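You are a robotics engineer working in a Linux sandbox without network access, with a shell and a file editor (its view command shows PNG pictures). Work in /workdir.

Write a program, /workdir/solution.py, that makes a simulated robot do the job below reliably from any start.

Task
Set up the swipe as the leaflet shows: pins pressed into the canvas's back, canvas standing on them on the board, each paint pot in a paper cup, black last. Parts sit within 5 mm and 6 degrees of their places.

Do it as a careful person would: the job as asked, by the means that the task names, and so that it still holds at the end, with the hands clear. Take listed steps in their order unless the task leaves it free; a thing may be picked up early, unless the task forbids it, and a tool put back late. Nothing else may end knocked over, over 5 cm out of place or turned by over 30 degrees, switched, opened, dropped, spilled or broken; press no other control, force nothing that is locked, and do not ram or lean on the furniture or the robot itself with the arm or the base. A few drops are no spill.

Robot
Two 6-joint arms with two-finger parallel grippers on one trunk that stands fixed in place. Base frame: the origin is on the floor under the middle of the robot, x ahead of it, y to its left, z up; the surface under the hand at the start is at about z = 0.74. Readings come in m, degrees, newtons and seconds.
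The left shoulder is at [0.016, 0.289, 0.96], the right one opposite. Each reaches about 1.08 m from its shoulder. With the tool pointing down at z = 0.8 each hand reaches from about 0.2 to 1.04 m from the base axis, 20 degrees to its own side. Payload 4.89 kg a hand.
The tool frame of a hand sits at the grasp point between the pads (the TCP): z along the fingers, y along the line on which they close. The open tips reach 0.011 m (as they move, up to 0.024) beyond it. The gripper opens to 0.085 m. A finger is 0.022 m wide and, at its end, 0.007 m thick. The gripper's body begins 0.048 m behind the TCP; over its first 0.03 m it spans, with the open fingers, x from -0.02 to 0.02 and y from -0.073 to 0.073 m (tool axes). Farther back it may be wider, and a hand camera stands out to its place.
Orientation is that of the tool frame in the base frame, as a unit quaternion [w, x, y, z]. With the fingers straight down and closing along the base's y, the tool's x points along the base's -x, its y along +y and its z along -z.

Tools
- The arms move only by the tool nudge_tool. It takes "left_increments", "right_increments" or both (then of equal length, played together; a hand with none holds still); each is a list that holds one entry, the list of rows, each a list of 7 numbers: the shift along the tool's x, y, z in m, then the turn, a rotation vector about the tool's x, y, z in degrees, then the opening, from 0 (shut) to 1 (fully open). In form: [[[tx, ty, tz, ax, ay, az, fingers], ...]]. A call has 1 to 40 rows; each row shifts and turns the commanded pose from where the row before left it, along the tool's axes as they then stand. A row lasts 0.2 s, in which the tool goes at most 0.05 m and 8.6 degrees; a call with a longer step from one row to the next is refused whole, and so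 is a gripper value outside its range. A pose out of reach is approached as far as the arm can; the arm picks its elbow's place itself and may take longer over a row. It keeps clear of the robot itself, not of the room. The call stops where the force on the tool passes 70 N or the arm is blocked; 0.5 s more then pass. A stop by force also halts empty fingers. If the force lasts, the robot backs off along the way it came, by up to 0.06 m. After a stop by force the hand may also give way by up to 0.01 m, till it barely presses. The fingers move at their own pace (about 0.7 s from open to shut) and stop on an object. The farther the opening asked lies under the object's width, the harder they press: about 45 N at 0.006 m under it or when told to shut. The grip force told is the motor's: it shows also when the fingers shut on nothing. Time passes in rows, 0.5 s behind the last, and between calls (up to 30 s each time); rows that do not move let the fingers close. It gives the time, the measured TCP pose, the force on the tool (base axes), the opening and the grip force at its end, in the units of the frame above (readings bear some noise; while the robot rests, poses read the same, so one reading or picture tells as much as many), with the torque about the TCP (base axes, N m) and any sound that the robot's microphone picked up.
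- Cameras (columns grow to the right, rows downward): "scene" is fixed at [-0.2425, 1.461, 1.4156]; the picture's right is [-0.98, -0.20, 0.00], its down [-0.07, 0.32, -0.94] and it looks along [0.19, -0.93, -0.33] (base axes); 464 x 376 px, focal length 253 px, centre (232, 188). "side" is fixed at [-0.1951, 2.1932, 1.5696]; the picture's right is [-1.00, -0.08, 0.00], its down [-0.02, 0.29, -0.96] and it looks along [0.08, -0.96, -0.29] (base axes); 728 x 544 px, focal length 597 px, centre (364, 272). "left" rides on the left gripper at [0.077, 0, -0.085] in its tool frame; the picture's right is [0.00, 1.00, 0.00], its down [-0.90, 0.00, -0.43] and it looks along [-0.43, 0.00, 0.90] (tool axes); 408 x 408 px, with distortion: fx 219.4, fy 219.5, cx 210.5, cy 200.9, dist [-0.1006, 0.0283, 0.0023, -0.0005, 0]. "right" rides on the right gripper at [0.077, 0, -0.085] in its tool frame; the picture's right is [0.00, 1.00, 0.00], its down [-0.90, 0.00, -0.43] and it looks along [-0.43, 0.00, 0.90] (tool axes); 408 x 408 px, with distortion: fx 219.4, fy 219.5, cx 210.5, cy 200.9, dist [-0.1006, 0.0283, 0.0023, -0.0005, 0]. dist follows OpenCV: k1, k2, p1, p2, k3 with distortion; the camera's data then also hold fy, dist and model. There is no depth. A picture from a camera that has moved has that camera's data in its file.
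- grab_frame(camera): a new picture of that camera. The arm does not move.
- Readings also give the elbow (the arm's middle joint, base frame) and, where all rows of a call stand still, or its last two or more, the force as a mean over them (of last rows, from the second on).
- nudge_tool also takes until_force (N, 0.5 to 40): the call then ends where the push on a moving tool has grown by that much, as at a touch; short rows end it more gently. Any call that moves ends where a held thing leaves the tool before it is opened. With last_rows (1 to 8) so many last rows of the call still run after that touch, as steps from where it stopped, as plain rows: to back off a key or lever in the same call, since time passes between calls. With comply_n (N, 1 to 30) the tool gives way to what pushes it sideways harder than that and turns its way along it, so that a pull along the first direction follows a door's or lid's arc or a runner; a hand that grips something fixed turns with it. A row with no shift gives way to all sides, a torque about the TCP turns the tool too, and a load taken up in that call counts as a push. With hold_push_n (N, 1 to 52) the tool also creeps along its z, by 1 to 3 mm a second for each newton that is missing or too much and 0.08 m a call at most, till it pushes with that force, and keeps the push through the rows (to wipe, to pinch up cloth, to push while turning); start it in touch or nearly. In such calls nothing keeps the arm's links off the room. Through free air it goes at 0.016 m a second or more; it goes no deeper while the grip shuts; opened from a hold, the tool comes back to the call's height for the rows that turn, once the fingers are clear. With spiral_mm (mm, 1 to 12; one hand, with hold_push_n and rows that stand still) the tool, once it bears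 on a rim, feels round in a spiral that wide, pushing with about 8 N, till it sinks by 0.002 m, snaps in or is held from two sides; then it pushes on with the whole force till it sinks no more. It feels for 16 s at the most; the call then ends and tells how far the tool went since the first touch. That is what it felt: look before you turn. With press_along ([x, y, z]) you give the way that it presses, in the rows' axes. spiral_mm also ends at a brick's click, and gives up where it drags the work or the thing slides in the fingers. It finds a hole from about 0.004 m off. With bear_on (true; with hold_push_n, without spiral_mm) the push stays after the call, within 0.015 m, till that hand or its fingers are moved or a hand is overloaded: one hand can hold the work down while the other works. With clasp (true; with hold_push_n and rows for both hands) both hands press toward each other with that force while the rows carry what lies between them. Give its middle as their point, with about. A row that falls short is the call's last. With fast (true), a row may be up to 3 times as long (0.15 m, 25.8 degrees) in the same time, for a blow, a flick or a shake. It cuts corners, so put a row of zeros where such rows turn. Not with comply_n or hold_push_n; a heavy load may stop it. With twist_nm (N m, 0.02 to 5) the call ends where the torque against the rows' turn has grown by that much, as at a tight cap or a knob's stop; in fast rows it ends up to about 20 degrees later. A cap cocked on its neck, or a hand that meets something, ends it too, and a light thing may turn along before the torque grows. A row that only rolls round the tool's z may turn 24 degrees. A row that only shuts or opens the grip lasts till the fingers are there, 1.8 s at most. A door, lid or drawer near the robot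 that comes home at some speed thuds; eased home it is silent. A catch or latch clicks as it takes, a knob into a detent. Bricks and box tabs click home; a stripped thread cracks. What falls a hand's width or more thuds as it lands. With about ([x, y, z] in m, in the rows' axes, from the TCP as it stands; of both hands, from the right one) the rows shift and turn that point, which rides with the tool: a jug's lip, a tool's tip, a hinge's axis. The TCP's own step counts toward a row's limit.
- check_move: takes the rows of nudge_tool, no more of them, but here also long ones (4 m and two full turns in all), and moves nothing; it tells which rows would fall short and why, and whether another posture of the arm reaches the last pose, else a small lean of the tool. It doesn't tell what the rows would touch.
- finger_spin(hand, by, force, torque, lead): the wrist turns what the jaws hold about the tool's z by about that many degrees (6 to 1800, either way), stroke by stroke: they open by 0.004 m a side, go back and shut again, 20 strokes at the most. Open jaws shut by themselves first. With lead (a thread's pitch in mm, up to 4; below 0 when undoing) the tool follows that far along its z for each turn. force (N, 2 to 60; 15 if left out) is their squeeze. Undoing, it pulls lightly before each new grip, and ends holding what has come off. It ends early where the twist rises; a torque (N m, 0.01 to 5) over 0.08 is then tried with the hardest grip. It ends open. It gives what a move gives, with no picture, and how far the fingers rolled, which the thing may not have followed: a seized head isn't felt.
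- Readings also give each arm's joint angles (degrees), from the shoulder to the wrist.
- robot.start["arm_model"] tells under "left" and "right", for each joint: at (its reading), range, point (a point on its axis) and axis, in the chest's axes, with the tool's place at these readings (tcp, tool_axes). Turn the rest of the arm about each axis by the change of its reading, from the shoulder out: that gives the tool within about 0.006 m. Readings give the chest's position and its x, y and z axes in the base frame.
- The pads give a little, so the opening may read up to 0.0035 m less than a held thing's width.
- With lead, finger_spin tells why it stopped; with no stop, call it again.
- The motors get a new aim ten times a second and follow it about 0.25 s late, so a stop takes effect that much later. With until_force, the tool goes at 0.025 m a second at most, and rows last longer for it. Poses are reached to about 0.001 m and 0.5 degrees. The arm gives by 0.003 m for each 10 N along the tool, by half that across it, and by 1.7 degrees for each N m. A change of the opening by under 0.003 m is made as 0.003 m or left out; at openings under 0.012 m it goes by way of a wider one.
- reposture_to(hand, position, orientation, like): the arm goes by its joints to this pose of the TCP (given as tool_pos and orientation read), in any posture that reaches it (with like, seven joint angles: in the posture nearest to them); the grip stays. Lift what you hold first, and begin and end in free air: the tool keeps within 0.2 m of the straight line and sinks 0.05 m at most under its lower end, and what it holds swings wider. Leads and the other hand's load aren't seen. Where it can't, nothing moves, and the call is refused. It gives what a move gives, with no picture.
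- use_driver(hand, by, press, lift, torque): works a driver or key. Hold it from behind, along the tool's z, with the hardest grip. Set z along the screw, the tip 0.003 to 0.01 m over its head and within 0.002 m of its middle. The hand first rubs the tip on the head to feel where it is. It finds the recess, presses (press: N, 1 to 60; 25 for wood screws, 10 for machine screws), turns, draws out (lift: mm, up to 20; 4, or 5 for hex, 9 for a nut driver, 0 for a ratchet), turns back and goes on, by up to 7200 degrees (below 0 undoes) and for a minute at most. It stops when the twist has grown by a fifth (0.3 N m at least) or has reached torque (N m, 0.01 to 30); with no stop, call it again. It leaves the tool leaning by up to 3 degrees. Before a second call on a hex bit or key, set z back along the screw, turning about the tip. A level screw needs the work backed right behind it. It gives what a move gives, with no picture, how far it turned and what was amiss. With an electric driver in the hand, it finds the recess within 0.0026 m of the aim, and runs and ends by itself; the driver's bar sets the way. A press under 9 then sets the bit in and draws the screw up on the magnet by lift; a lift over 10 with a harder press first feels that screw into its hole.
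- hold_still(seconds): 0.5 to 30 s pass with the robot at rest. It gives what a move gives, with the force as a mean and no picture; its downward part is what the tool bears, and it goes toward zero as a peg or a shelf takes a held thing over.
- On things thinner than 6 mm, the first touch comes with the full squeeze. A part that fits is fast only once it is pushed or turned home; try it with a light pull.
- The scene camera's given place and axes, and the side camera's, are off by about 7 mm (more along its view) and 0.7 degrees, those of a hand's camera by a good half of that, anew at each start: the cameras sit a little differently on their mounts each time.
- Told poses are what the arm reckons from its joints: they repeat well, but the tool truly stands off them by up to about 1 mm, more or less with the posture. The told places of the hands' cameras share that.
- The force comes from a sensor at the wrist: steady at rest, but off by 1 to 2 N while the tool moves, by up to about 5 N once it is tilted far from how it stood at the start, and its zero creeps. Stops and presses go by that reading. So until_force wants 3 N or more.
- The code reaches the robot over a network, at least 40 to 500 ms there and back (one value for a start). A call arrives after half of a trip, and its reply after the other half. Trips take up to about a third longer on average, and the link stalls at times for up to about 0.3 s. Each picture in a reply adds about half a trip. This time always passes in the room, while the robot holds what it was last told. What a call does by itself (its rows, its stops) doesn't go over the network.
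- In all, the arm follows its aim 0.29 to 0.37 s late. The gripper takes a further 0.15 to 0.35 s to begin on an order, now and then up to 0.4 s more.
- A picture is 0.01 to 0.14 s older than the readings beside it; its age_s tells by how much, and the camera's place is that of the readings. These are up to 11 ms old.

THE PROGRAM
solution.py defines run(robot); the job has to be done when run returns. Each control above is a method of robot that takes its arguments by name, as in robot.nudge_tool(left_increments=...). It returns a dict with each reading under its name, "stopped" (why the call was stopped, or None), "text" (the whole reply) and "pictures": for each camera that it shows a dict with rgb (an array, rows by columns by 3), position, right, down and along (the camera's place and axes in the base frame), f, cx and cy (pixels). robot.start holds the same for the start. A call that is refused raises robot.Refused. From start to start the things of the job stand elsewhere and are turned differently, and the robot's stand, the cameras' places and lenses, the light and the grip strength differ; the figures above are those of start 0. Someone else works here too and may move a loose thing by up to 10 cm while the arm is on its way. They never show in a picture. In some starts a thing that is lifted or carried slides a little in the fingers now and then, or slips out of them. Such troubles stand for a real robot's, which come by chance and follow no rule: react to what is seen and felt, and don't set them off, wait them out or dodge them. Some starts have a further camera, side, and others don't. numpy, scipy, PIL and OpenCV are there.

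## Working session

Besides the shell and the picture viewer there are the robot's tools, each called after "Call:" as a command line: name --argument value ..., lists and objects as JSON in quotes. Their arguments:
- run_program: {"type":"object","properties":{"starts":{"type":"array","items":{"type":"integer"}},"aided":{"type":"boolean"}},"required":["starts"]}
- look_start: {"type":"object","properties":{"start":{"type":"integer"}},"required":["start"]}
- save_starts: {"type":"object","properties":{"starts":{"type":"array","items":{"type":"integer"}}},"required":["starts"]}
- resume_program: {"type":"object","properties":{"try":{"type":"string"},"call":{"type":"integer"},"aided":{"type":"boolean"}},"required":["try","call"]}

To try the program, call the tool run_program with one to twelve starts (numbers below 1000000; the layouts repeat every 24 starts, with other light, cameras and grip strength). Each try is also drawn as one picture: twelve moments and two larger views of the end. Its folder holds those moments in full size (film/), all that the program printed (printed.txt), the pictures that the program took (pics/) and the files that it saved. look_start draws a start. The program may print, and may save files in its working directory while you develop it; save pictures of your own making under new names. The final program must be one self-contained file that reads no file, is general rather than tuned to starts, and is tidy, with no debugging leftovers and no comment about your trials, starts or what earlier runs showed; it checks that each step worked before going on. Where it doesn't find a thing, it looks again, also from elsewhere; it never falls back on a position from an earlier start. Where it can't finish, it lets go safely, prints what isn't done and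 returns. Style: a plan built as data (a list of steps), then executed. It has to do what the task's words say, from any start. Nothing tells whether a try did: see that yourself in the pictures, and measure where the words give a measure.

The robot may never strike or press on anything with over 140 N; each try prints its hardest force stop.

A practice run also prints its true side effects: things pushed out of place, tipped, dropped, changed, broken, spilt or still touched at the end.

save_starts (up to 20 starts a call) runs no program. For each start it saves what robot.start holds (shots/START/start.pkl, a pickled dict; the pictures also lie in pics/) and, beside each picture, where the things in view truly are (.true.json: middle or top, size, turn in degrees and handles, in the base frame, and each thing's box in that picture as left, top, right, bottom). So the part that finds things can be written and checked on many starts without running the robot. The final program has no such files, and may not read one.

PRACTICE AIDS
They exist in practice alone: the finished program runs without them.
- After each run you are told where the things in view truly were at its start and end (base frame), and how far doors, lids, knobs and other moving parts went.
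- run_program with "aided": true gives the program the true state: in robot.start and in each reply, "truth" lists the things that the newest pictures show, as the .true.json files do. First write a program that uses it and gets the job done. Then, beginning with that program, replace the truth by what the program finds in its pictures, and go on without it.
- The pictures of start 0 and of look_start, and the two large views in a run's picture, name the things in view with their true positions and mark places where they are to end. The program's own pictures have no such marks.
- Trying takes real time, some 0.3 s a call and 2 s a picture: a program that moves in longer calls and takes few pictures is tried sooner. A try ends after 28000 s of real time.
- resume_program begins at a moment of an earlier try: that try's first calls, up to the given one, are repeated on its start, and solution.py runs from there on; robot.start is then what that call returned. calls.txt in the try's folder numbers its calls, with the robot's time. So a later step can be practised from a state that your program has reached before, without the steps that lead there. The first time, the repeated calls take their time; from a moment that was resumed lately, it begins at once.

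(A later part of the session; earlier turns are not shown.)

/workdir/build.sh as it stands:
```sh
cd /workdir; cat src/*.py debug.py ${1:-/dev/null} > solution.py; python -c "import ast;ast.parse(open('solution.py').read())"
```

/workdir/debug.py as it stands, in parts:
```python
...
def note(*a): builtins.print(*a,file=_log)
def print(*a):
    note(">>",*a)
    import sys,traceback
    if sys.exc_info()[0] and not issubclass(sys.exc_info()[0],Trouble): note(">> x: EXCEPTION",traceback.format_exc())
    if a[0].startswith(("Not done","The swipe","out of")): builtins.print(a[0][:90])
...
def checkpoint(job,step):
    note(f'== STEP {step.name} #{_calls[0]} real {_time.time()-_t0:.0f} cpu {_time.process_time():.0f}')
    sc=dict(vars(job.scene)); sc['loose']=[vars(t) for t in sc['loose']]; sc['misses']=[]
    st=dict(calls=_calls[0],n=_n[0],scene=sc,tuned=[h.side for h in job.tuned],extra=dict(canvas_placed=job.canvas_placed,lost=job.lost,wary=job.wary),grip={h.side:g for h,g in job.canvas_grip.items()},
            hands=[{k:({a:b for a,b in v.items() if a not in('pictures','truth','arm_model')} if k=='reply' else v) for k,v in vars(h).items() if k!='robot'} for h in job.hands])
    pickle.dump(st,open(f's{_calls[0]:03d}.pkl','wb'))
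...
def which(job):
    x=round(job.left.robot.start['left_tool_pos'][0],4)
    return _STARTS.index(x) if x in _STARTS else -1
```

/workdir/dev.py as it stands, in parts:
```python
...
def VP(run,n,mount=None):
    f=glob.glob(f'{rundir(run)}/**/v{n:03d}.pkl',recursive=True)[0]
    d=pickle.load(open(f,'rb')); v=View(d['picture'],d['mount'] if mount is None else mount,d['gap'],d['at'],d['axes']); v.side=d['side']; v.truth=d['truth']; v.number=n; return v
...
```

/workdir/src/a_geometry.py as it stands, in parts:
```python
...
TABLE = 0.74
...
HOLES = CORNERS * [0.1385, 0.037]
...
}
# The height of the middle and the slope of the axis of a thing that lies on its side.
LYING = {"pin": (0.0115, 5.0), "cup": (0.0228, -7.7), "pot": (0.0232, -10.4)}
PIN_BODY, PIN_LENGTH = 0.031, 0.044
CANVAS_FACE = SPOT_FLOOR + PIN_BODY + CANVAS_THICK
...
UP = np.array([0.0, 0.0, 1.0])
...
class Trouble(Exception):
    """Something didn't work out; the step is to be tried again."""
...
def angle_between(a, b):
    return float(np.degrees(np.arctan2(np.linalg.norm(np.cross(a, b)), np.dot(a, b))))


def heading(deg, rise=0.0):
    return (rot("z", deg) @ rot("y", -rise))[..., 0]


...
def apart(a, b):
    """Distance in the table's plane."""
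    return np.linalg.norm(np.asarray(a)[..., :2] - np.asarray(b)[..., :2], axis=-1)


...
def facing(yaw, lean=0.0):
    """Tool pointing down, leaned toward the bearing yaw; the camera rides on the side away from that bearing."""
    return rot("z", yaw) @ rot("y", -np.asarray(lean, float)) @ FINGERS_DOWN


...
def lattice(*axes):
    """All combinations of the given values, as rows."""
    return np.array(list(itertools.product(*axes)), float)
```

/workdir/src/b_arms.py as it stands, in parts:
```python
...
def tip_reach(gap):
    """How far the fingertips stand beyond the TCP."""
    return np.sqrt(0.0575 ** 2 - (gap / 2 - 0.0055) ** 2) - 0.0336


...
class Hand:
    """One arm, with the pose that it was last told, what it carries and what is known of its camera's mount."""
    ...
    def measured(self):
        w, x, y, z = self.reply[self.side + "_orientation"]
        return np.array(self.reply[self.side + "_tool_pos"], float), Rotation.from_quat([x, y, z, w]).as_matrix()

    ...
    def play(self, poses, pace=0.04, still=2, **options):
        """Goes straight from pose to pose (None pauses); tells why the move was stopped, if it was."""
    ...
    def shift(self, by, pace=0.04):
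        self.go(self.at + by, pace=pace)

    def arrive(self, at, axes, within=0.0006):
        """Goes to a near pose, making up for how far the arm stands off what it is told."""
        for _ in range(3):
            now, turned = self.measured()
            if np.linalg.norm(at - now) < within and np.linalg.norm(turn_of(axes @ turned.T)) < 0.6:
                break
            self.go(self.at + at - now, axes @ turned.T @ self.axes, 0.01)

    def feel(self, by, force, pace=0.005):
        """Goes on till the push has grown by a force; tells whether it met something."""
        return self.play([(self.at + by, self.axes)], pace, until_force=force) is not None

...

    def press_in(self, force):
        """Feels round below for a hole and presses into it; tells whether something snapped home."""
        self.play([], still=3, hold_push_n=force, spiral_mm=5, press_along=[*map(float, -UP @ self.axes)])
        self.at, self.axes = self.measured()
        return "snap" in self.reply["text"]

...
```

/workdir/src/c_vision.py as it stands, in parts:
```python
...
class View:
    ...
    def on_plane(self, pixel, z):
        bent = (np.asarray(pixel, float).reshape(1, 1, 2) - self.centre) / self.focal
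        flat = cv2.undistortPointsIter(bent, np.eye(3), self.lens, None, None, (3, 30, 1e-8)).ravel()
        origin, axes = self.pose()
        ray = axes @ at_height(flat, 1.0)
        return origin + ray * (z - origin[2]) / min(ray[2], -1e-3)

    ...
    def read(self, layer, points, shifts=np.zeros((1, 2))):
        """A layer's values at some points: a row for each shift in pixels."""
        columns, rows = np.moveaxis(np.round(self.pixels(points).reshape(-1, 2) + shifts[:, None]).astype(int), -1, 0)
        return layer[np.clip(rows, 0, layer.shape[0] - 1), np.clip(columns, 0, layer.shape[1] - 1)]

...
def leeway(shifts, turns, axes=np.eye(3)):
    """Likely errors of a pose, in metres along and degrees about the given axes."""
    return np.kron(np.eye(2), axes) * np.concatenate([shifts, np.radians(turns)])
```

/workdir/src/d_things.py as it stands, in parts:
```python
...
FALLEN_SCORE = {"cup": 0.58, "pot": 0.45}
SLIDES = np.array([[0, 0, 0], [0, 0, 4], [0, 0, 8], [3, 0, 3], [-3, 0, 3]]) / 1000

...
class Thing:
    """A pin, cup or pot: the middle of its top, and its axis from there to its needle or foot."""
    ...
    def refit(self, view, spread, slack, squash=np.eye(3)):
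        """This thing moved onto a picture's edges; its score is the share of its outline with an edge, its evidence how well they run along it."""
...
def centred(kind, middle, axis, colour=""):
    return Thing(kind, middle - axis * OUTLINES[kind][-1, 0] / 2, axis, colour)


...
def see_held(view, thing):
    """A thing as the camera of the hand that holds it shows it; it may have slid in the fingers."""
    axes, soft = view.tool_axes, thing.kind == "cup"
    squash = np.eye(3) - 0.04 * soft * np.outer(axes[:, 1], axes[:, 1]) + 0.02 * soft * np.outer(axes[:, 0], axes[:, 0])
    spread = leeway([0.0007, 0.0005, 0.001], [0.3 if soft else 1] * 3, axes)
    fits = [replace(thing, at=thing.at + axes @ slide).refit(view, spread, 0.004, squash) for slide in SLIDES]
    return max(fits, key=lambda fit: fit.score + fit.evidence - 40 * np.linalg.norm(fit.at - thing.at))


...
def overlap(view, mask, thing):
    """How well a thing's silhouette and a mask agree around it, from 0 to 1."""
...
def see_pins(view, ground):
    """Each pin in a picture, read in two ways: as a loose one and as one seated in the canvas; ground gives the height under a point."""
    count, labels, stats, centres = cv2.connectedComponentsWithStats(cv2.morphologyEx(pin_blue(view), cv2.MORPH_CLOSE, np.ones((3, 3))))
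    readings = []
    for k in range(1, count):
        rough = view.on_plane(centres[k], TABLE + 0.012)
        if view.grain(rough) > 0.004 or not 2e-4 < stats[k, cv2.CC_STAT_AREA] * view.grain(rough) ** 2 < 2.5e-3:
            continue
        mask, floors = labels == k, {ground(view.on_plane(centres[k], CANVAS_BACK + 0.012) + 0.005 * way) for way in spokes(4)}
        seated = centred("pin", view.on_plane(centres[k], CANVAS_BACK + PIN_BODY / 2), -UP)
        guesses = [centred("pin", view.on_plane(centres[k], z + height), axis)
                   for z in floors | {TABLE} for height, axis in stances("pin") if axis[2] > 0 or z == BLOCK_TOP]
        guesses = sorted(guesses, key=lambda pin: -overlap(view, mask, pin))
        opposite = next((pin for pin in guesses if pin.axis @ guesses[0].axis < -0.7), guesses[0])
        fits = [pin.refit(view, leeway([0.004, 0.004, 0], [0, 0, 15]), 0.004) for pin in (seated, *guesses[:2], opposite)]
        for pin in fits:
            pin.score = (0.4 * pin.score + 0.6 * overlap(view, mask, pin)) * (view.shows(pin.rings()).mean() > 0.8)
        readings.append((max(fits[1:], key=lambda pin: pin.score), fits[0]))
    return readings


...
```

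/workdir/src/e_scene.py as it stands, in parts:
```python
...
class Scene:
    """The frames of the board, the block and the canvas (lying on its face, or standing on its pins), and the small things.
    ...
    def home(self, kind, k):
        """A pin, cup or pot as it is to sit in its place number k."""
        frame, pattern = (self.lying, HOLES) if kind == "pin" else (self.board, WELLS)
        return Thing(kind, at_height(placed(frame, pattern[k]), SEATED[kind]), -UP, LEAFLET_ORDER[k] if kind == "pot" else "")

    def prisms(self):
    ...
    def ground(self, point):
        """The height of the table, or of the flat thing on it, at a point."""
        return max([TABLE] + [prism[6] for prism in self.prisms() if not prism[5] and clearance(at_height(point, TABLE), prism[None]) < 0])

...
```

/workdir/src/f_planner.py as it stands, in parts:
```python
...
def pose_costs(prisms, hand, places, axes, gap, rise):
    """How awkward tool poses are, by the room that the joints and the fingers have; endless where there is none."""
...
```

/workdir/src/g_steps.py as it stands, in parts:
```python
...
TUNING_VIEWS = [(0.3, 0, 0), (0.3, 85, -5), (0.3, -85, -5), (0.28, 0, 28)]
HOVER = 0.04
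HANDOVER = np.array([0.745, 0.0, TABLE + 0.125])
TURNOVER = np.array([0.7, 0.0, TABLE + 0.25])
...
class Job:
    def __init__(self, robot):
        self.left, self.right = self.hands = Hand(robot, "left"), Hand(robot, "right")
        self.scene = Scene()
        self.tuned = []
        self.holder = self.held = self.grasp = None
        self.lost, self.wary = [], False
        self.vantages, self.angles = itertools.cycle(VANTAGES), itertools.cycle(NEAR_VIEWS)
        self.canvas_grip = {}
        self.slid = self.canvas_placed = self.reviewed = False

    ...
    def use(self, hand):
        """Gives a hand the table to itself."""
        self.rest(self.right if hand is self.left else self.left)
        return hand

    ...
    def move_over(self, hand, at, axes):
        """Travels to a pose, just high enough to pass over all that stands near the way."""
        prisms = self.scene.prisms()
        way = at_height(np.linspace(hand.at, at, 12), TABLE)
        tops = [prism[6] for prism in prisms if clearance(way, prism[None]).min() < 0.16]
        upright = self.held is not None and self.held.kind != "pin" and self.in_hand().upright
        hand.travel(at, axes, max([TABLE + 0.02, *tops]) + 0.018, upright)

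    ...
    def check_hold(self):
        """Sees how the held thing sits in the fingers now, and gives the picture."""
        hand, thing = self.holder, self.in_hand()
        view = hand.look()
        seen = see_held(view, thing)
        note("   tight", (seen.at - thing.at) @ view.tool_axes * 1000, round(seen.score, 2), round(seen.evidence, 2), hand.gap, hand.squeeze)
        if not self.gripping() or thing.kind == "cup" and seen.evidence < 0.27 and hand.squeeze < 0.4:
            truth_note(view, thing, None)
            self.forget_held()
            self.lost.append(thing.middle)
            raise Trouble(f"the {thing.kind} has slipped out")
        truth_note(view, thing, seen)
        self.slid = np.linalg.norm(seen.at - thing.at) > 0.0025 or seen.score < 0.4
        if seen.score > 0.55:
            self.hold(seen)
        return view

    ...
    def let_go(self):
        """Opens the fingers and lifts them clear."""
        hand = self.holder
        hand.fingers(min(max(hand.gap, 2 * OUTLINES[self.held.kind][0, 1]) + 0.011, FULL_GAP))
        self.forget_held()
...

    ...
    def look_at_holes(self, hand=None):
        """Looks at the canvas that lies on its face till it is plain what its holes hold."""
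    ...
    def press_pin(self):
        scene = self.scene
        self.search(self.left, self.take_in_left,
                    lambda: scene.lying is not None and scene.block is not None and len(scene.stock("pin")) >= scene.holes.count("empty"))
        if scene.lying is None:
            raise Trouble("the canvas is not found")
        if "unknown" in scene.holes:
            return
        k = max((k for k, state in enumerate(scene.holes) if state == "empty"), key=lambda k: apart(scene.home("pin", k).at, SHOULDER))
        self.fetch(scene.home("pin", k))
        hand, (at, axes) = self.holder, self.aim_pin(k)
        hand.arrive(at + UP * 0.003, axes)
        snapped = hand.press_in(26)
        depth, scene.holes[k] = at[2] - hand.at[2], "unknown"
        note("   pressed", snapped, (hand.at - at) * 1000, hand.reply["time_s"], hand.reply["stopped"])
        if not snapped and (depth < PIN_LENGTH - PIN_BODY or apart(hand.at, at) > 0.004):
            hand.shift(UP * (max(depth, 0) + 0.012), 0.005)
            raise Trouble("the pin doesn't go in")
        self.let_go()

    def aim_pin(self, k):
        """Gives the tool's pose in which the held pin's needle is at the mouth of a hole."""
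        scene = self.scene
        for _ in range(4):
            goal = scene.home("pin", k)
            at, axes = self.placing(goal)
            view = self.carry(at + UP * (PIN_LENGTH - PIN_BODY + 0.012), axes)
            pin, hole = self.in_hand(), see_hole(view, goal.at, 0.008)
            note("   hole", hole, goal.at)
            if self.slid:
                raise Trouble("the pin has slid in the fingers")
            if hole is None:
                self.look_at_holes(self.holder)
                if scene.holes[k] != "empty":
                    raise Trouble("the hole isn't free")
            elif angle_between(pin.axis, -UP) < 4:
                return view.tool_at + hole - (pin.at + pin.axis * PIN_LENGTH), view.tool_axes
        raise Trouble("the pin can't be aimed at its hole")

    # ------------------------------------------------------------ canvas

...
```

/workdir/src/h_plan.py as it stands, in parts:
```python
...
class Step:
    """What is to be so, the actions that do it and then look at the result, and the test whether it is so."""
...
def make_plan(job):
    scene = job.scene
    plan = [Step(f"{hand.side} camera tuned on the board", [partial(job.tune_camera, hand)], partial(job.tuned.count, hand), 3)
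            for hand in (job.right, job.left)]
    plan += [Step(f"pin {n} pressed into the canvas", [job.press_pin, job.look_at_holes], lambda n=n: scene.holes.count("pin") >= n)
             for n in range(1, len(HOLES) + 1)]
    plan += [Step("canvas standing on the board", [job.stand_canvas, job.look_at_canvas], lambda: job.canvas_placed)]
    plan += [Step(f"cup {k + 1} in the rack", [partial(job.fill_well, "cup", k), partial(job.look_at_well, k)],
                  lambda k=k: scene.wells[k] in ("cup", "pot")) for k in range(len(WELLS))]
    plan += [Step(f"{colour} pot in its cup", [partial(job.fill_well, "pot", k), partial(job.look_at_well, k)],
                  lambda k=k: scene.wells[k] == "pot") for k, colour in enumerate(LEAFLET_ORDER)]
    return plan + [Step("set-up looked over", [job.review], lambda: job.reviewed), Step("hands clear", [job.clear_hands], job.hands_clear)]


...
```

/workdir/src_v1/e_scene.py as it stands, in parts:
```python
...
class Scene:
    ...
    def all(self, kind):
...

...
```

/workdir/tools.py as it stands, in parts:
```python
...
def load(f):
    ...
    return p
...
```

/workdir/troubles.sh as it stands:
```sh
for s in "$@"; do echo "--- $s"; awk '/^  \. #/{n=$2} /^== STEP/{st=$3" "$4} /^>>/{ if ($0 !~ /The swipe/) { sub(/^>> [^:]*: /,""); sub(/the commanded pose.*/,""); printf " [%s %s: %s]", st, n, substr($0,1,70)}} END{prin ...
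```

View /workdir/pics/a.png

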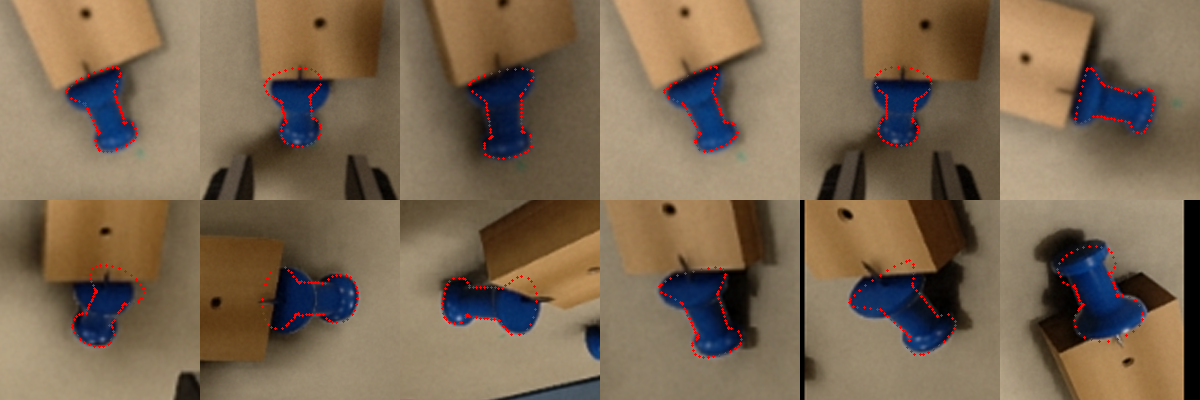

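```bash
cd /workdir && python - <<'E'
def sub(f,a,b,n=1):
    s=open(f).read(); assert s.count(a)==n,(f,a,s.count(a)); open(f,'w').write(s.replace(a,b))
A,B,D,F,G,H=['src/'+n+'.py' for n in 'a_geometry b_arms d_things f_planner g_steps h_plan'.split()]
sub(A,'''# The height of the middle and the slope of the axis of a thing that lies on its side.
LYING = {"pin": (0.0115, 5.0), "cup": (0.0228, -7.7), "pot": (0.0232, -10.4)}
''','''# The height of the middle and the slope of the axis of a thing that lies on its side, and of a pin whose needle rests on an edge.
LYING, PROPPED = {"pin": (0.0115, 5.0), "cup": (0.0228, -7.7), "pot": (0.0232, -10.4)}, (0.0147, 20.5)
''')
sub(D,'''        guesses = sorted(guesses, key=lambda pin: -overlap(view, mask, pin))
''','''        propped = [centred("pin", view.on_plane(centres[k], TABLE + PROPPED[0]), axis) for axis in heading(np.arange(0, 360, 15), PROPPED[1])]
        guesses += [pin for pin in propped if ground(pin.at + pin.axis * PIN_LENGTH) > TABLE == ground(pin.middle)]
        guesses = sorted(guesses, key=lambda pin: -overlap(view, mask, pin))
''')
sub(D,'for pin in (seated, *guesses[:2], opposite)]','for pin in (seated, *guesses[:3], opposite)]')
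sub(D,'''    spread = leeway([0.0007, 0.0005, 0.001], [0.3 if soft else 1] * 3, axes)
''','''    spread = leeway([0.0007, 0.0005, 0.001], SWAYS[thing.kind], axes)
''')
sub(D,'''SLIDES = np''','''# How a held thing may have moved: its likely turns about the tool's axes, and slides along them.
SWAYS = {"pin": (1, 5, 1), "cup": (0.3, 0.3, 0.3), "pot": (1, 1, 1)}
SLIDES = np''')
sub(B,'''    def press_in(self, force):
        """Feels round below for a hole and presses into it; tells whether something snapped home."""
        self.play([], still=3, hold_push_n=force, spiral_mm=5, press_along=[*map(float, -UP @ self.axes)])
''','''    def press(self, force, still=3, **options):
        """Presses straight down; tells whether something snapped home."""
        self.play([], still=still, hold_push_n=force, press_along=[*map(float, -UP @ self.axes)], **options)
''')
sub(G,'''        snapped = hand.press_in(26)
''','''        snapped = hand.press(PIN_FORCE, spiral_mm=5)
''')
sub(G,'''            raise Trouble("the pin doesn't go in")
        self.let_go()
''','''            raise Trouble("the pin doesn't go in")
        self.fast[k] = snapped
        self.let_go()

    def push_pin_home(self):
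        """Presses with the tips of the shut fingers on a pin that stands in its hole and has not snapped in."""
        scene, k = self.scene, self.fast.index(False)
        self.look_at_holes()
        hand, head = self.use(self.left), scene.home("pin", k).at
        axes = facing(*lattice(np.arange(0, 360, 15), np.arange(0, 21, 5)).T)
        places = head - axes[:, :, 2] * tip_reach(0)
        costs = pose_costs(scene.prisms(), hand, places + UP * 0.005, axes, 0, HOVER) + 50 * (1 + axes[:, 2, 2])
        at, axes = places[costs.argmin()], axes[costs.argmin()]
        hand.opening = 0.0
        self.move_over(hand, at + UP * 0.025, axes)
        hand.arrive(at + UP * 0.02, axes, 0.001)
        touched = hand.feel(-UP * 0.025, 4, 0.003)
        note("   touched", touched, (hand.measured()[0] - at) * 1000)
        snapped = touched and hand.press(PIN_FORCE + 4, 10)
        note("   pushed", snapped, (hand.measured()[0] - at) * 1000, hand.reply["text"][-200:])
        self.fast[k] = snapped or touched and hand.at[2] < at[2] + 0.0015
        hand.shift(UP * HOVER, 0.015)
''')
sub(G,'HOVER = 0.04\n','HOVER, PIN_FORCE = 0.04, 26\n')
sub(G,'''        self.canvas_grip = {}
''','''        self.fast, self.canvas_grip = [False] * len(HOLES), {}
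''')
sub(H,'''    plan += [Step("canvas standing''','''    plan += [Step("pins pushed home", [job.push_pin_home], lambda: all(job.fast))]
    plan += [Step("canvas standing''')
sub('debug.py','extra=dict(canvas_placed','extra=dict(fast=job.fast,canvas_placed')
E
cat > t7.py <<'E'
from dev import *
for run,p,ns in (('026_start46',[0.91,0.421,0.757],(21,22,27,38,39,41)),('026_start38',[0.888,0.458,0.757],(15,16,20,22,23,24))):
    st=pickle.load(open(sorted(glob.glob(f'runs/{run}/s*.pkl'))[4],'rb'))
    sc=Scene(); vars(sc).update(st['scene']); sc.loose=[]
    for n in ns:
        t=time.time(); R=[pin for pin,_ in see_pins(VP(run,n),sc.ground) if apart(pin.middle,p)<0.03]
        print(run,n,[(r.at+r.axis*0.022-p,r.axis,round(r.score,2)) for r in R],round(time.time()-t,1))
cs=pickle.load(open('pinheld.pkl','rb')); M=[]
for run,n,at,c,tl,res,gap in cs:
    v=VP(run,n); f=see_held(v,Thing('pin',at,-UP)); M.append((np.linalg.norm(f.at-at)*1000,np.linalg.norm(at-UP*0.022-c)*1000,tl,f.score,angle_between(f.axis,-UP)))
print(np.array([m for m in M if m[0]>2.5 or m[1]>2.5 or m[3]<0.55 or m[4]>4]).round(2))
E
python t7.py
```

```text
026_start46 21 [(array([ 0.0003, -0.0002, -0.0049]), array([-0.9233, -0.3741,  0.0872]), np.float64(0.73))] 0.2
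026_start46 22 [(array([0.0007, 0.    , 0.    ]), array([-0.871 , -0.3447,  0.3502]), np.float64(0.73))] 0.2
026_start46 27 [(array([ 0.0001,  0.0028, -0.0049]), array([-0.9538, -0.2875,  0.0872]), np.float64(0.69))] 0.5
026_start46 38 [(array([-0.0004, -0.001 , -0.0049]), array([-0.9089, -0.4079,  0.0872]), np.float64(0.74))] 0.4
026_start46 39 [(array([0.0004, 0.0003, 0.    ]), array([-0.8706, -0.3455,  0.3502]), np.float64(0.74))] 0.2
026_start46 41 [(array([ 0.0001, -0.0001,  0.    ]), array([-0.8688, -0.3501,  0.3502]), np.float64(0.84))] 0.4
026_start38 15 [(array([0.0003, 0.0005, 0.    ]), array([-0.9366,  0.0105,  0.3502]), np.float64(0.71))] 0.6
026_start38 16 [(array([0.0001, 0.    , 0.    ]), array([-0.9367, -0.0048,  0.3502]), np.float64(0.76))] 0.4
026_start38 20 [(array([ 0.0085,  0.014 , -0.0049]), array([-0.4808,  0.8725,  0.0872]), np.float64(0.67))] 0.5
026_start38 22 [(array([ 0.    , -0.0005,  0.    ]), array([-0.9365, -0.0175,  0.3502]), np.float64(0.8))] 0.5
026_start38 23 [(array([ 0.0018, -0.0055, -0.0049]), array([-0.9445, -0.3168,  0.0872]), np.float64(0.65))] 0.4
026_start38 24 [(array([-0.0007, -0.    ,  0.    ]), array([-0.9363,  0.0269,  0.3502]), np.float64(0.77))] 0.3
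[[ 1.3   9.02 26.    0.4   5.84]
 [ 4.14  8.75 26.    0.21  6.11]
 [ 4.24 10.01 29.    0.32  1.74]
 [ 3.28  0.33  1.    0.86  0.81]
 [ 0.77  2.58  2.    0.83  1.96]
 [ 3.23  1.08  2.    0.81  1.06]
 [ 0.25  4.51  2.    0.82  0.63]
 [ 3.93  1.28  4.    0.67  2.97]
 [ 0.43  3.06  6.    0.67  4.5 ]
 [ 0.5   9.78 21.    0.22  3.14]
 [ 0.3   1.64  5.    0.79  4.1 ]
 [ 1.03  8.77 18.    0.23  5.39]
 [ 0.27  3.81  1.    0.86  1.23]
 [ 2.83  1.37  5.    1.    7.45]
 [ 2.56  4.74 18.    0.92 14.89]]
```

```bash
cd /workdir && python - <<'E'
def sub(f,a,b,n=1):
    s=open(f).read(); assert s.count(a)==n,(f,a,s.count(a)); open(f,'w').write(s.replace(a,b))
A,B,D,F,G,H=['src/'+n+'.py' for n in 'a_geometry b_arms d_things f_planner g_steps h_plan'.split()]
s=open(D).read()
a=s.index('        propped = [centred'); b=s.index('        for pin in fits:\n')
s=s[:a]+'''        propped = [centred("pin", view.on_plane(centres[k], TABLE + PROPPED[0]), axis) for axis in heading(np.arange(0, 360, 15), PROPPED[1])]
        propped = [pin for pin in propped if ground(pin.at + pin.axis * PIN_LENGTH) > TABLE == ground(pin.at)]
        guesses, propped = (sorted(pins, key=lambda pin: -overlap(view, mask, pin)) for pins in (guesses, propped))
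        opposite = next((pin for pin in guesses if pin.axis @ guesses[0].axis < -0.7), guesses[0])
        fits = [pin.refit(view, leeway([0.004, 0.004, 0], [0, 0, 15]), 0.004) for pin in (seated, *guesses[:2], opposite, *propped[:2])]
'''+s[b:]
open(D,'w').write(s)
sub(D,'''# How a held thing may have moved: its likely turns about the tool's axes, and slides along them.
SWAYS = {"pin": (1, 5, 1), "cup": (0.3, 0.3, 0.3), "pot": (1, 1, 1)}
SLIDES = np.array([[0, 0, 0], [0, 0, 4], [0, 0, 8], [3, 0, 3], [-3, 0, 3]]) / 1000
''','''# How a held thing may have moved: its likely turns about the tool's axes, and a cup's or pot's slides along them.
SWAYS = {"pin": (1, 5, 1), "cup": (0.3, 0.3, 0.3), "pot": (1, 1, 1)}
SLIDES = np.array([[0, 0, 0], [0, 0, 4], [0, 0, 8], [3, 0, 3], [-3, 0, 3]]) / 1000
''')
sub(D,'for slide in SLIDES]','for slide in (SLIDES[:1] if thing.kind == "pin" else SLIDES)]')
sub(G,'self.slid = np.linalg.norm(seen.at - thing.at) > 0.0025 or seen.score < 0.4','self.slid = seen.score < 0.45')
E
python t7.py; cat > mode.py <<'E'
DEADLINE=_time.time()+4800
SKIP=lambda job,name: not ('pin' in name or 'camera' in name)
_press=Hand.press; _np=[0]
def press(self,force,still=3,**o):
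    if 'spiral_mm' in o and _SOFT[0]:
        _np[0]+=1
        if _np[0] in (1,2):
            self.feel(-UP*0.0105,25,0.002); self.at=self.measured()[0]-UP*0.01; 
            r=False; note('   SOFT'); self._soft=True; return False
        _press(self,force,still,**o); return _np[0]!=3
    return _press(self,force,still,**o)
Hand.press=press
_lg=Job.let_go
def let_go(self):
    h=self.holder
    if getattr(h,'_soft',0): h.at=h.measured()[0]; h._soft=False
    _lg(self)
Job.let_go=let_go
_SOFT=[0]; _ji=Job.__init__
def ji(self,robot):
    _ji(self,robot); _SOFT[0]=which(self) in (3,15)
Job.__init__=ji
E
sh build.sh mode.py
```

```text
026_start46 21 [(array([ 0.0004, -0.0001,  0.    ]), array([-0.8676, -0.3531,  0.3502]), np.float64(0.79))] 0.2
026_start46 22 [(array([0.0007, 0.    , 0.    ]), array([-0.871 , -0.3447,  0.3502]), np.float64(0.73))] 0.2
026_start46 27 [(array([0.0004, 0.0009, 0.    ]), array([-0.872 , -0.3419,  0.3502]), np.float64(0.76))] 0.5
026_start46 38 [(array([ 0.0001, -0.    ,  0.    ]), array([-0.8706, -0.3457,  0.3502]), np.float64(0.81))] 0.4
026_start46 39 [(array([0.0004, 0.0003, 0.    ]), array([-0.8706, -0.3455,  0.3502]), np.float64(0.74))] 0.2
026_start46 41 [(array([ 0.0001, -0.0001,  0.    ]), array([-0.8662, -0.3564,  0.3502]), np.float64(0.84))] 0.5
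026_start38 15 [(array([0.0003, 0.0005, 0.    ]), array([-0.9366,  0.0105,  0.3502]), np.float64(0.71))] 0.6
026_start38 16 [(array([0.0001, 0.    , 0.    ]), array([-0.9367, -0.0048,  0.3502]), np.float64(0.76))] 0.5
026_start38 20 [(array([ 0.0085,  0.014 , -0.0049]), array([-0.4808,  0.8725,  0.0872]), np.float64(0.67))] 0.5
026_start38 22 [(array([ 0.    , -0.0005,  0.    ]), array([-0.9365, -0.0175,  0.3502]), np.float64(0.8))] 0.5
026_start38 23 [(array([-0.    , -0.0003,  0.    ]), array([-0.9366,  0.0096,  0.3502]), np.float64(0.74))] 0.3
026_start38 24 [(array([-0.0007, -0.    ,  0.    ]), array([-0.9363,  0.0269,  0.3502]), np.float64(0.77))] 0.4
[[ 1.3   9.02 26.    0.4   5.84]
 [ 0.37  8.75 26.    0.13  2.33]
 [ 0.08 10.01 29.    0.12  0.46]
 [ 0.77  2.58  2.    0.83  1.96]
 [ 0.65  1.08  2.    0.61  4.69]
 [ 0.25  4.51  2.    0.82  0.63]
 [ 0.74  1.28  4.    0.51  0.92]
 [ 0.43  3.06  6.    0.67  4.5 ]
 [ 0.5   9.78 21.    0.22  3.14]
 [ 0.3   1.64  5.    0.79  4.1 ]
 [ 1.03  8.77 18.    0.23  5.39]
 [ 0.27  3.81  1.    0.86  1.23]
 [ 1.05  4.74 18.    0.67  5.69]]
```

Call:
run_program --starts '[3,39,43,47,46]' --aided true

```text
start 3: the program ran to its end; ended at 332 s after 126 calls; force stops 0; side effects: none; picture: runs/027_start3/film.png
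truly, at the start (base frame, m): narrow canvas middle [0.814, 0.236, 0.751], turned -4.0 degrees; small paper cup middle [0.659, -0.281, 0.768], turned -1.0 degrees; green paint pot middle [1.015, -0.302, 0.778], turned 9.0 degrees; small paper cup middle [0.649, -0.369, 0.768], turned 8.0 degrees; magenta paint pot middle [0.961, -0.384, 0.778], turned -98.0 degrees; small paper cup middle [0.814, -0.512, 0.768], turned -15.0 degrees; teal paint pot middle [0.871, -0.299, 0.778], turned 176.0 degrees; small paper cup middle [0.789, -0.295, 0.768], turned -20.0 degrees; violet paint pot middle [0.698, -0.555, 0.778], turned -145.0 degrees; small paper cup middle [0.746, -0.38, 0.768], turned 25.0 degrees; black paint pot middle [0.872, -0.385, 0.778], turned 18.0 degrees; blue push pin middle [0.686, 0.463, 0.752], turned -178.0 degrees; blue push pin middle [0.644, 0.36, 0.752], turned 164.0 degrees; blue push pin middle [1.044, 0.357, 0.752], turned 78.0 degrees; blue push pin middle [0.882, 0.4, 0.752], turned -162.0 degrees; pin block middle [0.787, 0.365, 0.75], turned -84.0 degrees
truly, at the end (base frame, m): narrow canvas middle [0.817, 0.236, 0.751], turned -4.0 degrees; small paper cup middle [0.659, -0.281, 0.768], turned -1.0 degrees; green paint pot middle [1.015, -0.302, 0.778], turned 9.0 degrees; small paper cup middle [0.649, -0.369, 0.768], turned 8.0 degrees; magenta paint pot middle [0.961, -0.384, 0.778], turned -98.0 degrees; small paper cup middle [0.814, -0.512, 0.768], turned -15.0 degrees; teal paint pot middle [0.871, -0.299, 0.778], turned 176.0 degrees; small paper cup middle [0.789, -0.295, 0.768], turned -20.0 degrees; violet paint pot middle [0.698, -0.555, 0.778], turned -145.0 degrees; small paper cup middle [0.746, -0.38, 0.768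], turned 25.0 degrees; black paint pot middle [0.872, -0.385, 0.778], turned 18.0 degrees; blue push pin middle [0.957, 0.264, 0.771], turned -173.0 degrees; blue push pin middle [0.676, 0.209, 0.771], turned -84.0 degrees; blue push pin middle [0.952, 0.19, 0.771], turned -162.0 degrees; blue push pin middle [0.681, 0.282, 0.771], turned 178.0 degrees; pin block middle [0.787, 0.365, 0.75], turned -84.0 degrees
The swipe is set up.

start 39: the program ran to its end; ended at 389 s after 130 calls; force stops 0; side effects: none; picture: runs/027_start39/film.png
truly, at the start (base frame, m): narrow canvas middle [0.846, 0.169, 0.751], turned -1.0 degrees; small paper cup middle [0.744, -0.337, 0.768], turned 5.0 degrees; green paint pot middle [1.023, -0.157, 0.778], turned -127.0 degrees; small paper cup middle [0.711, -0.426, 0.768], turned 15.0 degrees; magenta paint pot middle [1.065, -0.347, 0.778], turned -120.0 degrees; small paper cup middle [0.752, -0.544, 0.768], turned -27.0 degrees; teal paint pot middle [0.912, -0.324, 0.778], turned 0.0 degrees; small paper cup middle [0.833, -0.323, 0.768], turned 14.0 degrees; violet paint pot middle [0.849, -0.585, 0.778], turned -95.0 degrees; small paper cup middle [0.827, -0.433, 0.768], turned -16.0 degrees; black paint pot middle [0.952, -0.404, 0.778], turned 13.0 degrees; blue push pin middle [0.965, 0.288, 0.752], turned 109.0 degrees; blue push pin middle [0.688, 0.416, 0.752], turned 140.0 degrees; blue push pin middle [1.05, 0.038, 0.752], turned -7.0 degrees; blue push pin middle [1.02, -0.05, 0.752], turned -146.0 degrees; pin block middle [0.871, 0.324, 0.75], turned -89.0 degrees
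truly, at the end (base frame, m): narrow canvas middle [0.847, 0.168, 0.751], turned -1.0 degrees; small paper cup middle [0.744, -0.337, 0.768], turned 5.0 degrees; green paint pot middle [1.023, -0.157, 0.778], turned -127.0 degrees; small paper cup middle [0.711, -0.426, 0.768], turned 15.0 degrees; magenta paint pot middle [1.065, -0.347, 0.778], turned -120.0 degrees; small paper cup middle [0.752, -0.544, 0.768], turned -27.0 degrees; teal paint pot middle [0.912, -0.324, 0.778], turned 0.0 degrees; small paper cup middle [0.833, -0.323, 0.768], turned 14.0 degrees; violet paint pot middle [0.849, -0.585, 0.778], turned -95.0 degrees; small paper cup middle [0.827, -0.433, 0.768], turned -16.0 degrees; black paint pot middle [0.952, -0.404, 0.778], turned 13.0 degrees; blue push pin middle [0.986, 0.202, 0.771], turned -139.0 degrees; blue push pin middle [0.984, 0.128, 0.771], turned 158.0 degrees; blue push pin middle [0.707, 0.135, 0.771], turned -96.0 degrees; blue push pin middle [0.709, 0.209, 0.771], turned -156.0 degrees; pin block middle [0.871, 0.324, 0.75], turned -89.0 degrees
The swipe is set up.

start 43: the program ran to its end; ended at 366 s after 127 calls; force stops 0; side effects: none; picture: runs/027_start43/film.png
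truly, at the start (base frame, m): narrow canvas middle [0.862, 0.259, 0.751], turned -1.0 degrees; small paper cup middle [0.71, -0.232, 0.768], turned -22.0 degrees; green paint pot middle [1.039, -0.165, 0.778], turned 26.0 degrees; small paper cup middle [0.738, -0.34, 0.768], turned 2.0 degrees; magenta paint pot middle [1.015, -0.275, 0.778], turned 83.0 degrees; small paper cup middle [0.807, -0.449, 0.768], turned -1.0 degrees; teal paint pot middle [0.901, -0.221, 0.778], turned 3.0 degrees; small paper cup middle [0.815, -0.232, 0.768], turned -20.0 degrees; violet paint pot middle [1.012, -0.413, 0.778], turned -87.0 degrees; small paper cup middle [0.826, -0.332, 0.768], turned -14.0 degrees; black paint pot middle [0.917, -0.359, 0.778], turned 25.0 degrees; blue push pin middle [0.706, 0.139, 0.752], turned 93.0 degrees; blue push pin middle [0.728, 0.398, 0.752], turned 73.0 degrees; blue push pin middle [1.011, 0.422, 0.752], turned 77.0 degrees; blue push pin middle [0.926, 0.386, 0.77], turned -17.0 degrees; pouring board middle [0.846, 0.01, 0.757], turned -90.0 degrees
truly, at the end (base frame, m): narrow canvas middle [0.862, 0.259, 0.751], turned -1.0 degrees; small paper cup middle [0.71, -0.232, 0.768], turned -22.0 degrees; green paint pot middle [1.039, -0.165, 0.778], turned 26.0 degrees; small paper cup middle [0.738, -0.34, 0.768], turned 2.0 degrees; magenta paint pot middle [1.015, -0.275, 0.778], turned 83.0 degrees; small paper cup middle [0.807, -0.449, 0.768], turned -1.0 degrees; teal paint pot middle [0.901, -0.221, 0.778], turned 3.0 degrees; small paper cup middle [0.815, -0.232, 0.768], turned -20.0 degrees; violet paint pot middle [1.012, -0.413, 0.778], turned -87.0 degrees; small paper cup middle [0.826, -0.332, 0.768], turned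 -14.0 degrees; black paint pot middle [0.917, -0.359, 0.778], turned 25.0 degrees; blue push pin middle [0.724, 0.298, 0.771], turned -172.0 degrees; blue push pin middle [0.723, 0.224, 0.771], turned 74.0 degrees; blue push pin middle [1.001, 0.295, 0.771], turned -172.0 degrees; blue push pin middle [1.0, 0.221, 0.771], turned -18.0 degrees; pin block middle [0.861, 0.406, 0.75], turned -107.0 degrees
The swipe is set up.

start 47: the program ran to its end; ended at 610 s after 237 calls; force stops 0; side effects: none; picture: runs/027_start47/film.png
truly, at the start (base frame, m): narrow canvas middle [0.794, 0.219, 0.751], turned 3.0 degrees; small paper cup middle [0.649, -0.271, 0.768], turned -96.0 degrees; green paint pot middle [0.952, -0.289, 0.778], turned -80.0 degrees; small paper cup middle [0.673, -0.365, 0.768], turned 17.0 degrees; magenta paint pot middle [0.957, -0.455, 0.778], turned -92.0 degrees; small paper cup middle [0.709, -0.475, 0.768], turned 8.0 degrees; teal paint pot middle [0.865, -0.267, 0.778], turned 4.0 degrees; small paper cup middle [0.73, -0.28, 0.768], turned -89.0 degrees; violet paint pot middle [0.819, -0.498, 0.778], turned -6.0 degrees; small paper cup middle [0.766, -0.375, 0.768], turned 15.0 degrees; black paint pot middle [0.864, -0.402, 0.778], turned -6.0 degrees; blue push pin middle [0.846, 0.347, 0.77], turned -107.0 degrees; blue push pin middle [0.662, 0.381, 0.752], turned 89.0 degrees; blue push pin middle [0.968, 0.334, 0.752], turned 116.0 degrees; pin block middle [0.797, 0.35, 0.75], turned -90.0 degrees; pouring board middle [0.796, -0.04, 0.757], turned -90.0 degrees
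truly, at the end (base frame, m): narrow canvas middle [0.796, 0.221, 0.751], turned 4.0 degrees; small paper cup middle [0.649, -0.271, 0.768], turned -96.0 degrees; green paint pot middle [0.952, -0.289, 0.778], turned -80.0 degrees; small paper cup middle [0.673, -0.365, 0.768], turned 17.0 degrees; magenta paint pot middle [0.957, -0.455, 0.778], turned -92.0 degrees; small paper cup middle [0.709, -0.475, 0.768], turned 8.0 degrees; teal paint pot middle [0.865, -0.267, 0.778], turned 4.0 degrees; small paper cup middle [0.73, -0.28, 0.768], turned -89.0 degrees; violet paint pot middle [0.819, -0.498, 0.778], turned -6.0 degrees; small paper cup middle [0.766, -0.375, 0.768], turned 15.0 degrees; black paint pot middle [0.864, -0.402, 0.778], turned -6.0 degrees; blue push pin middle [0.641, 0.348, 0.779], turned 172.0 degrees; blue push pin middle [0.932, 0.267, 0.771], turned -170.0 degrees; blue push pin middle [0.937, 0.193, 0.771], turned 135.0 degrees; blue push pin middle [0.661, 0.175, 0.771], turned 2.0 degrees; pin block middle [0.637, 0.379, 0.75], turned -165.0 degrees
Not done:

start 46: the program ran to its end; ended at 398 s after 152 calls; force stops 0; side effects: none; picture: runs/027_start46/film.png
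truly, at the start (base frame, m): narrow canvas middle [0.832, 0.236, 0.751], turned -6.0 degrees; small paper cup middle [0.674, -0.269, 0.768], turned 28.0 degrees; green paint pot middle [0.96, -0.277, 0.778], turned 28.0 degrees; small paper cup middle [0.659, -0.387, 0.768], turned 2.0 degrees; magenta paint pot middle [1.092, -0.376, 0.778], turned 21.0 degrees; small paper cup middle [0.722, -0.466, 0.768], turned -4.0 degrees; teal paint pot middle [0.854, -0.297, 0.778], turned -170.0 degrees; small paper cup middle [0.769, -0.269, 0.768], turned -15.0 degrees; violet paint pot middle [0.7, -0.55, 0.778], turned 64.0 degrees; small paper cup middle [0.769, -0.365, 0.768], turned -19.0 degrees; black paint pot middle [0.866, -0.39, 0.778], turned -21.0 degrees; blue push pin middle [0.637, 0.024, 0.752], turned -143.0 degrees; blue push pin middle [0.91, 0.421, 0.757], turned 28.0 degrees; blue push pin middle [0.952, 0.019, 0.752], turned 171.0 degrees; blue push pin middle [0.979, 0.127, 0.752], turned 144.0 degrees; pin block middle [0.812, 0.389, 0.75], turned -67.0 degrees
truly, at the end (base frame, m): narrow canvas middle [0.832, 0.235, 0.751], turned -6.0 degrees; small paper cup middle [0.674, -0.269, 0.768], turned 28.0 degrees; green paint pot middle [0.96, -0.277, 0.778], turned 28.0 degrees; small paper cup middle [0.659, -0.387, 0.768], turned 2.0 degrees; magenta paint pot middle [1.092, -0.376, 0.778], turned 21.0 degrees; small paper cup middle [0.722, -0.466, 0.768], turned -4.0 degrees; teal paint pot middle [0.854, -0.297, 0.778], turned -170.0 degrees; small paper cup middle [0.769, -0.269, 0.768], turned -15.0 degrees; violet paint pot middle [0.7, -0.55, 0.778], turned 64.0 degrees; small paper cup middle [0.769, -0.365, 0.768], turned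 -19.0 degrees; black paint pot middle [0.866, -0.39, 0.778], turned -21.0 degrees; blue push pin middle [0.974, 0.257, 0.771], turned 179.0 degrees; blue push pin middle [0.698, 0.287, 0.771], turned -111.0 degrees; blue push pin middle [0.69, 0.213, 0.771], turned -172.0 degrees; blue push pin middle [0.966, 0.183, 0.771], turned 164.0 degrees; pin block middle [0.811, 0.389, 0.75], turned -67.0 degrees
The swipe is set up.
```

```bash
cd /workdir; sh troubles.sh $(ls runs | grep ^027); for s in runs/027*; do echo $s; grep -E "pressed [TF]|SOFT|touched|pushed [TF]" $s/log.txt | cut -c1-90; done
```

```text
--- 027_start3

--- 027_start39

--- 027_start43
 [pin 1 #32: the pin has slipped out]
--- 027_start46
 [pin 4 #116: there is no room to put the pin down]
--- 027_start47
 [pin 1 #39: the pin has slid in the fingers] [pin 1 #67: the fingers met something on their way to the pin] [pin 1 #77: the fingers met something on their way to the pin] [pin 1 #87: the fingers met something on their way to the pin] [pin 3 #151: the pin is no longer where it was] [pin 3 #162: the pin has slid in the fingers] [pin 4 #219: the pin is no longer where it was] [pin 4 #221: the left camera can't be brought to [1.22 0.15 0.74]] [pin 4 #223: the left camera can't be brought to [1.22 0.15 0.74]] [pin 4 #225: the left camera can't be brought to [1.22 0.15 0.74]] [pin 4 #227: the left camera can't be brought to [1.22 0.15 0.74]] [pin 4 #229: the left camera can't be brought to [1.22 0.15 0.74]] [pin 4 #231: the left camera can't be brought to [1.22 0.15 0.74]] [pin 4 #233: the left camera can't be brought to [1.22 0.15 0.74]] [pin 4 #237: pin 4 pressed into the canvas; pins pushed home]
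runs/027_start3
   SOFT
   pressed False [ -0.1303  -0.2857 -14.0372] 99.7 None
   SOFT
   pressed False [  0.0368   0.481  -14.1917] 149.0 None
   pressed False [  0.2985   0.3795 -16.3995] 191.2 stopped in row 3 (left hand): it sank 
   pressed True [ -0.5809  -0.0342 -13.9042] 265.1 stopped in row 3 (left hand): it sank a
   touched True [ 0.9407 -0.1846 -0.1364]
   pushed False [ 1.7407 -0.5846 -0.6364] -0.3901, 1.383]
   touched True [ 0.3771 -0.0641  9.4536]
   pushed True [0.9771 0.0359 0.0536]  1.383]
   touched True [ 0.4876 -0.2236  7.4536]
   pushed True [ 0.3876 -0.6236  0.1536] .383]
runs/027_start39
   pressed True [  0.0613  -1.0796 -23.1418] 108.5 stopped in row 3 (left hand): it sank a
   pressed True [  0.8837  -0.2314 -23.2995] 182.7 stopped in row 3 (left hand): it sank a
   pressed True [  0.3459  -0.8795 -23.6702] 266.1 stopped in row 3 (left hand): it sank a
   pressed True [  1.0212   0.1721 -21.9844] 377.8 stopped in row 3 (left hand): it sank a
runs/027_start43
   pressed True [  0.1411   0.0598 -13.6327] 139.3 stopped in row 3 (left hand): it sank a
   pressed True [  0.6711  -0.6097 -20.9441] 222.4 stopped in row 3 (left hand): it sank a
   pressed True [  0.4536  -0.4666 -15.4373] 272.3 stopped in row 3 (left hand): it sank a
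   pressed True [  0.9132  -0.7179 -21.6715] 354.3 stopped in row 3 (left hand): it sank a
runs/027_start46
   pressed True [ -0.4411  -0.765  -14.0072] 162.8 stopped in row 3 (left hand): it sank a
   pressed True [ -0.9937  -0.5908 -14.1907] 206.9 stopped in row 3 (left hand): it sank a
   pressed True [ -0.6309  -0.4275 -14.0505] 282.7 stopped in row 3 (left hand): it sank a
   pressed True [ -0.8354  -0.6179 -13.9601] 388.3 stopped in row 3 (left hand): it sank a
runs/027_start47
   pressed True [  1.7154  -0.7377 -21.0962] 310.9 stopped in row 3 (left hand): it sank a
   pressed True [  0.48     0.0577 -21.4978] 379.6 stopped in row 3 (left hand): it sank a
   pressed True [  0.6506  -0.0161 -20.1065] 557.1 stopped in row 3 (left hand): it sank a
```

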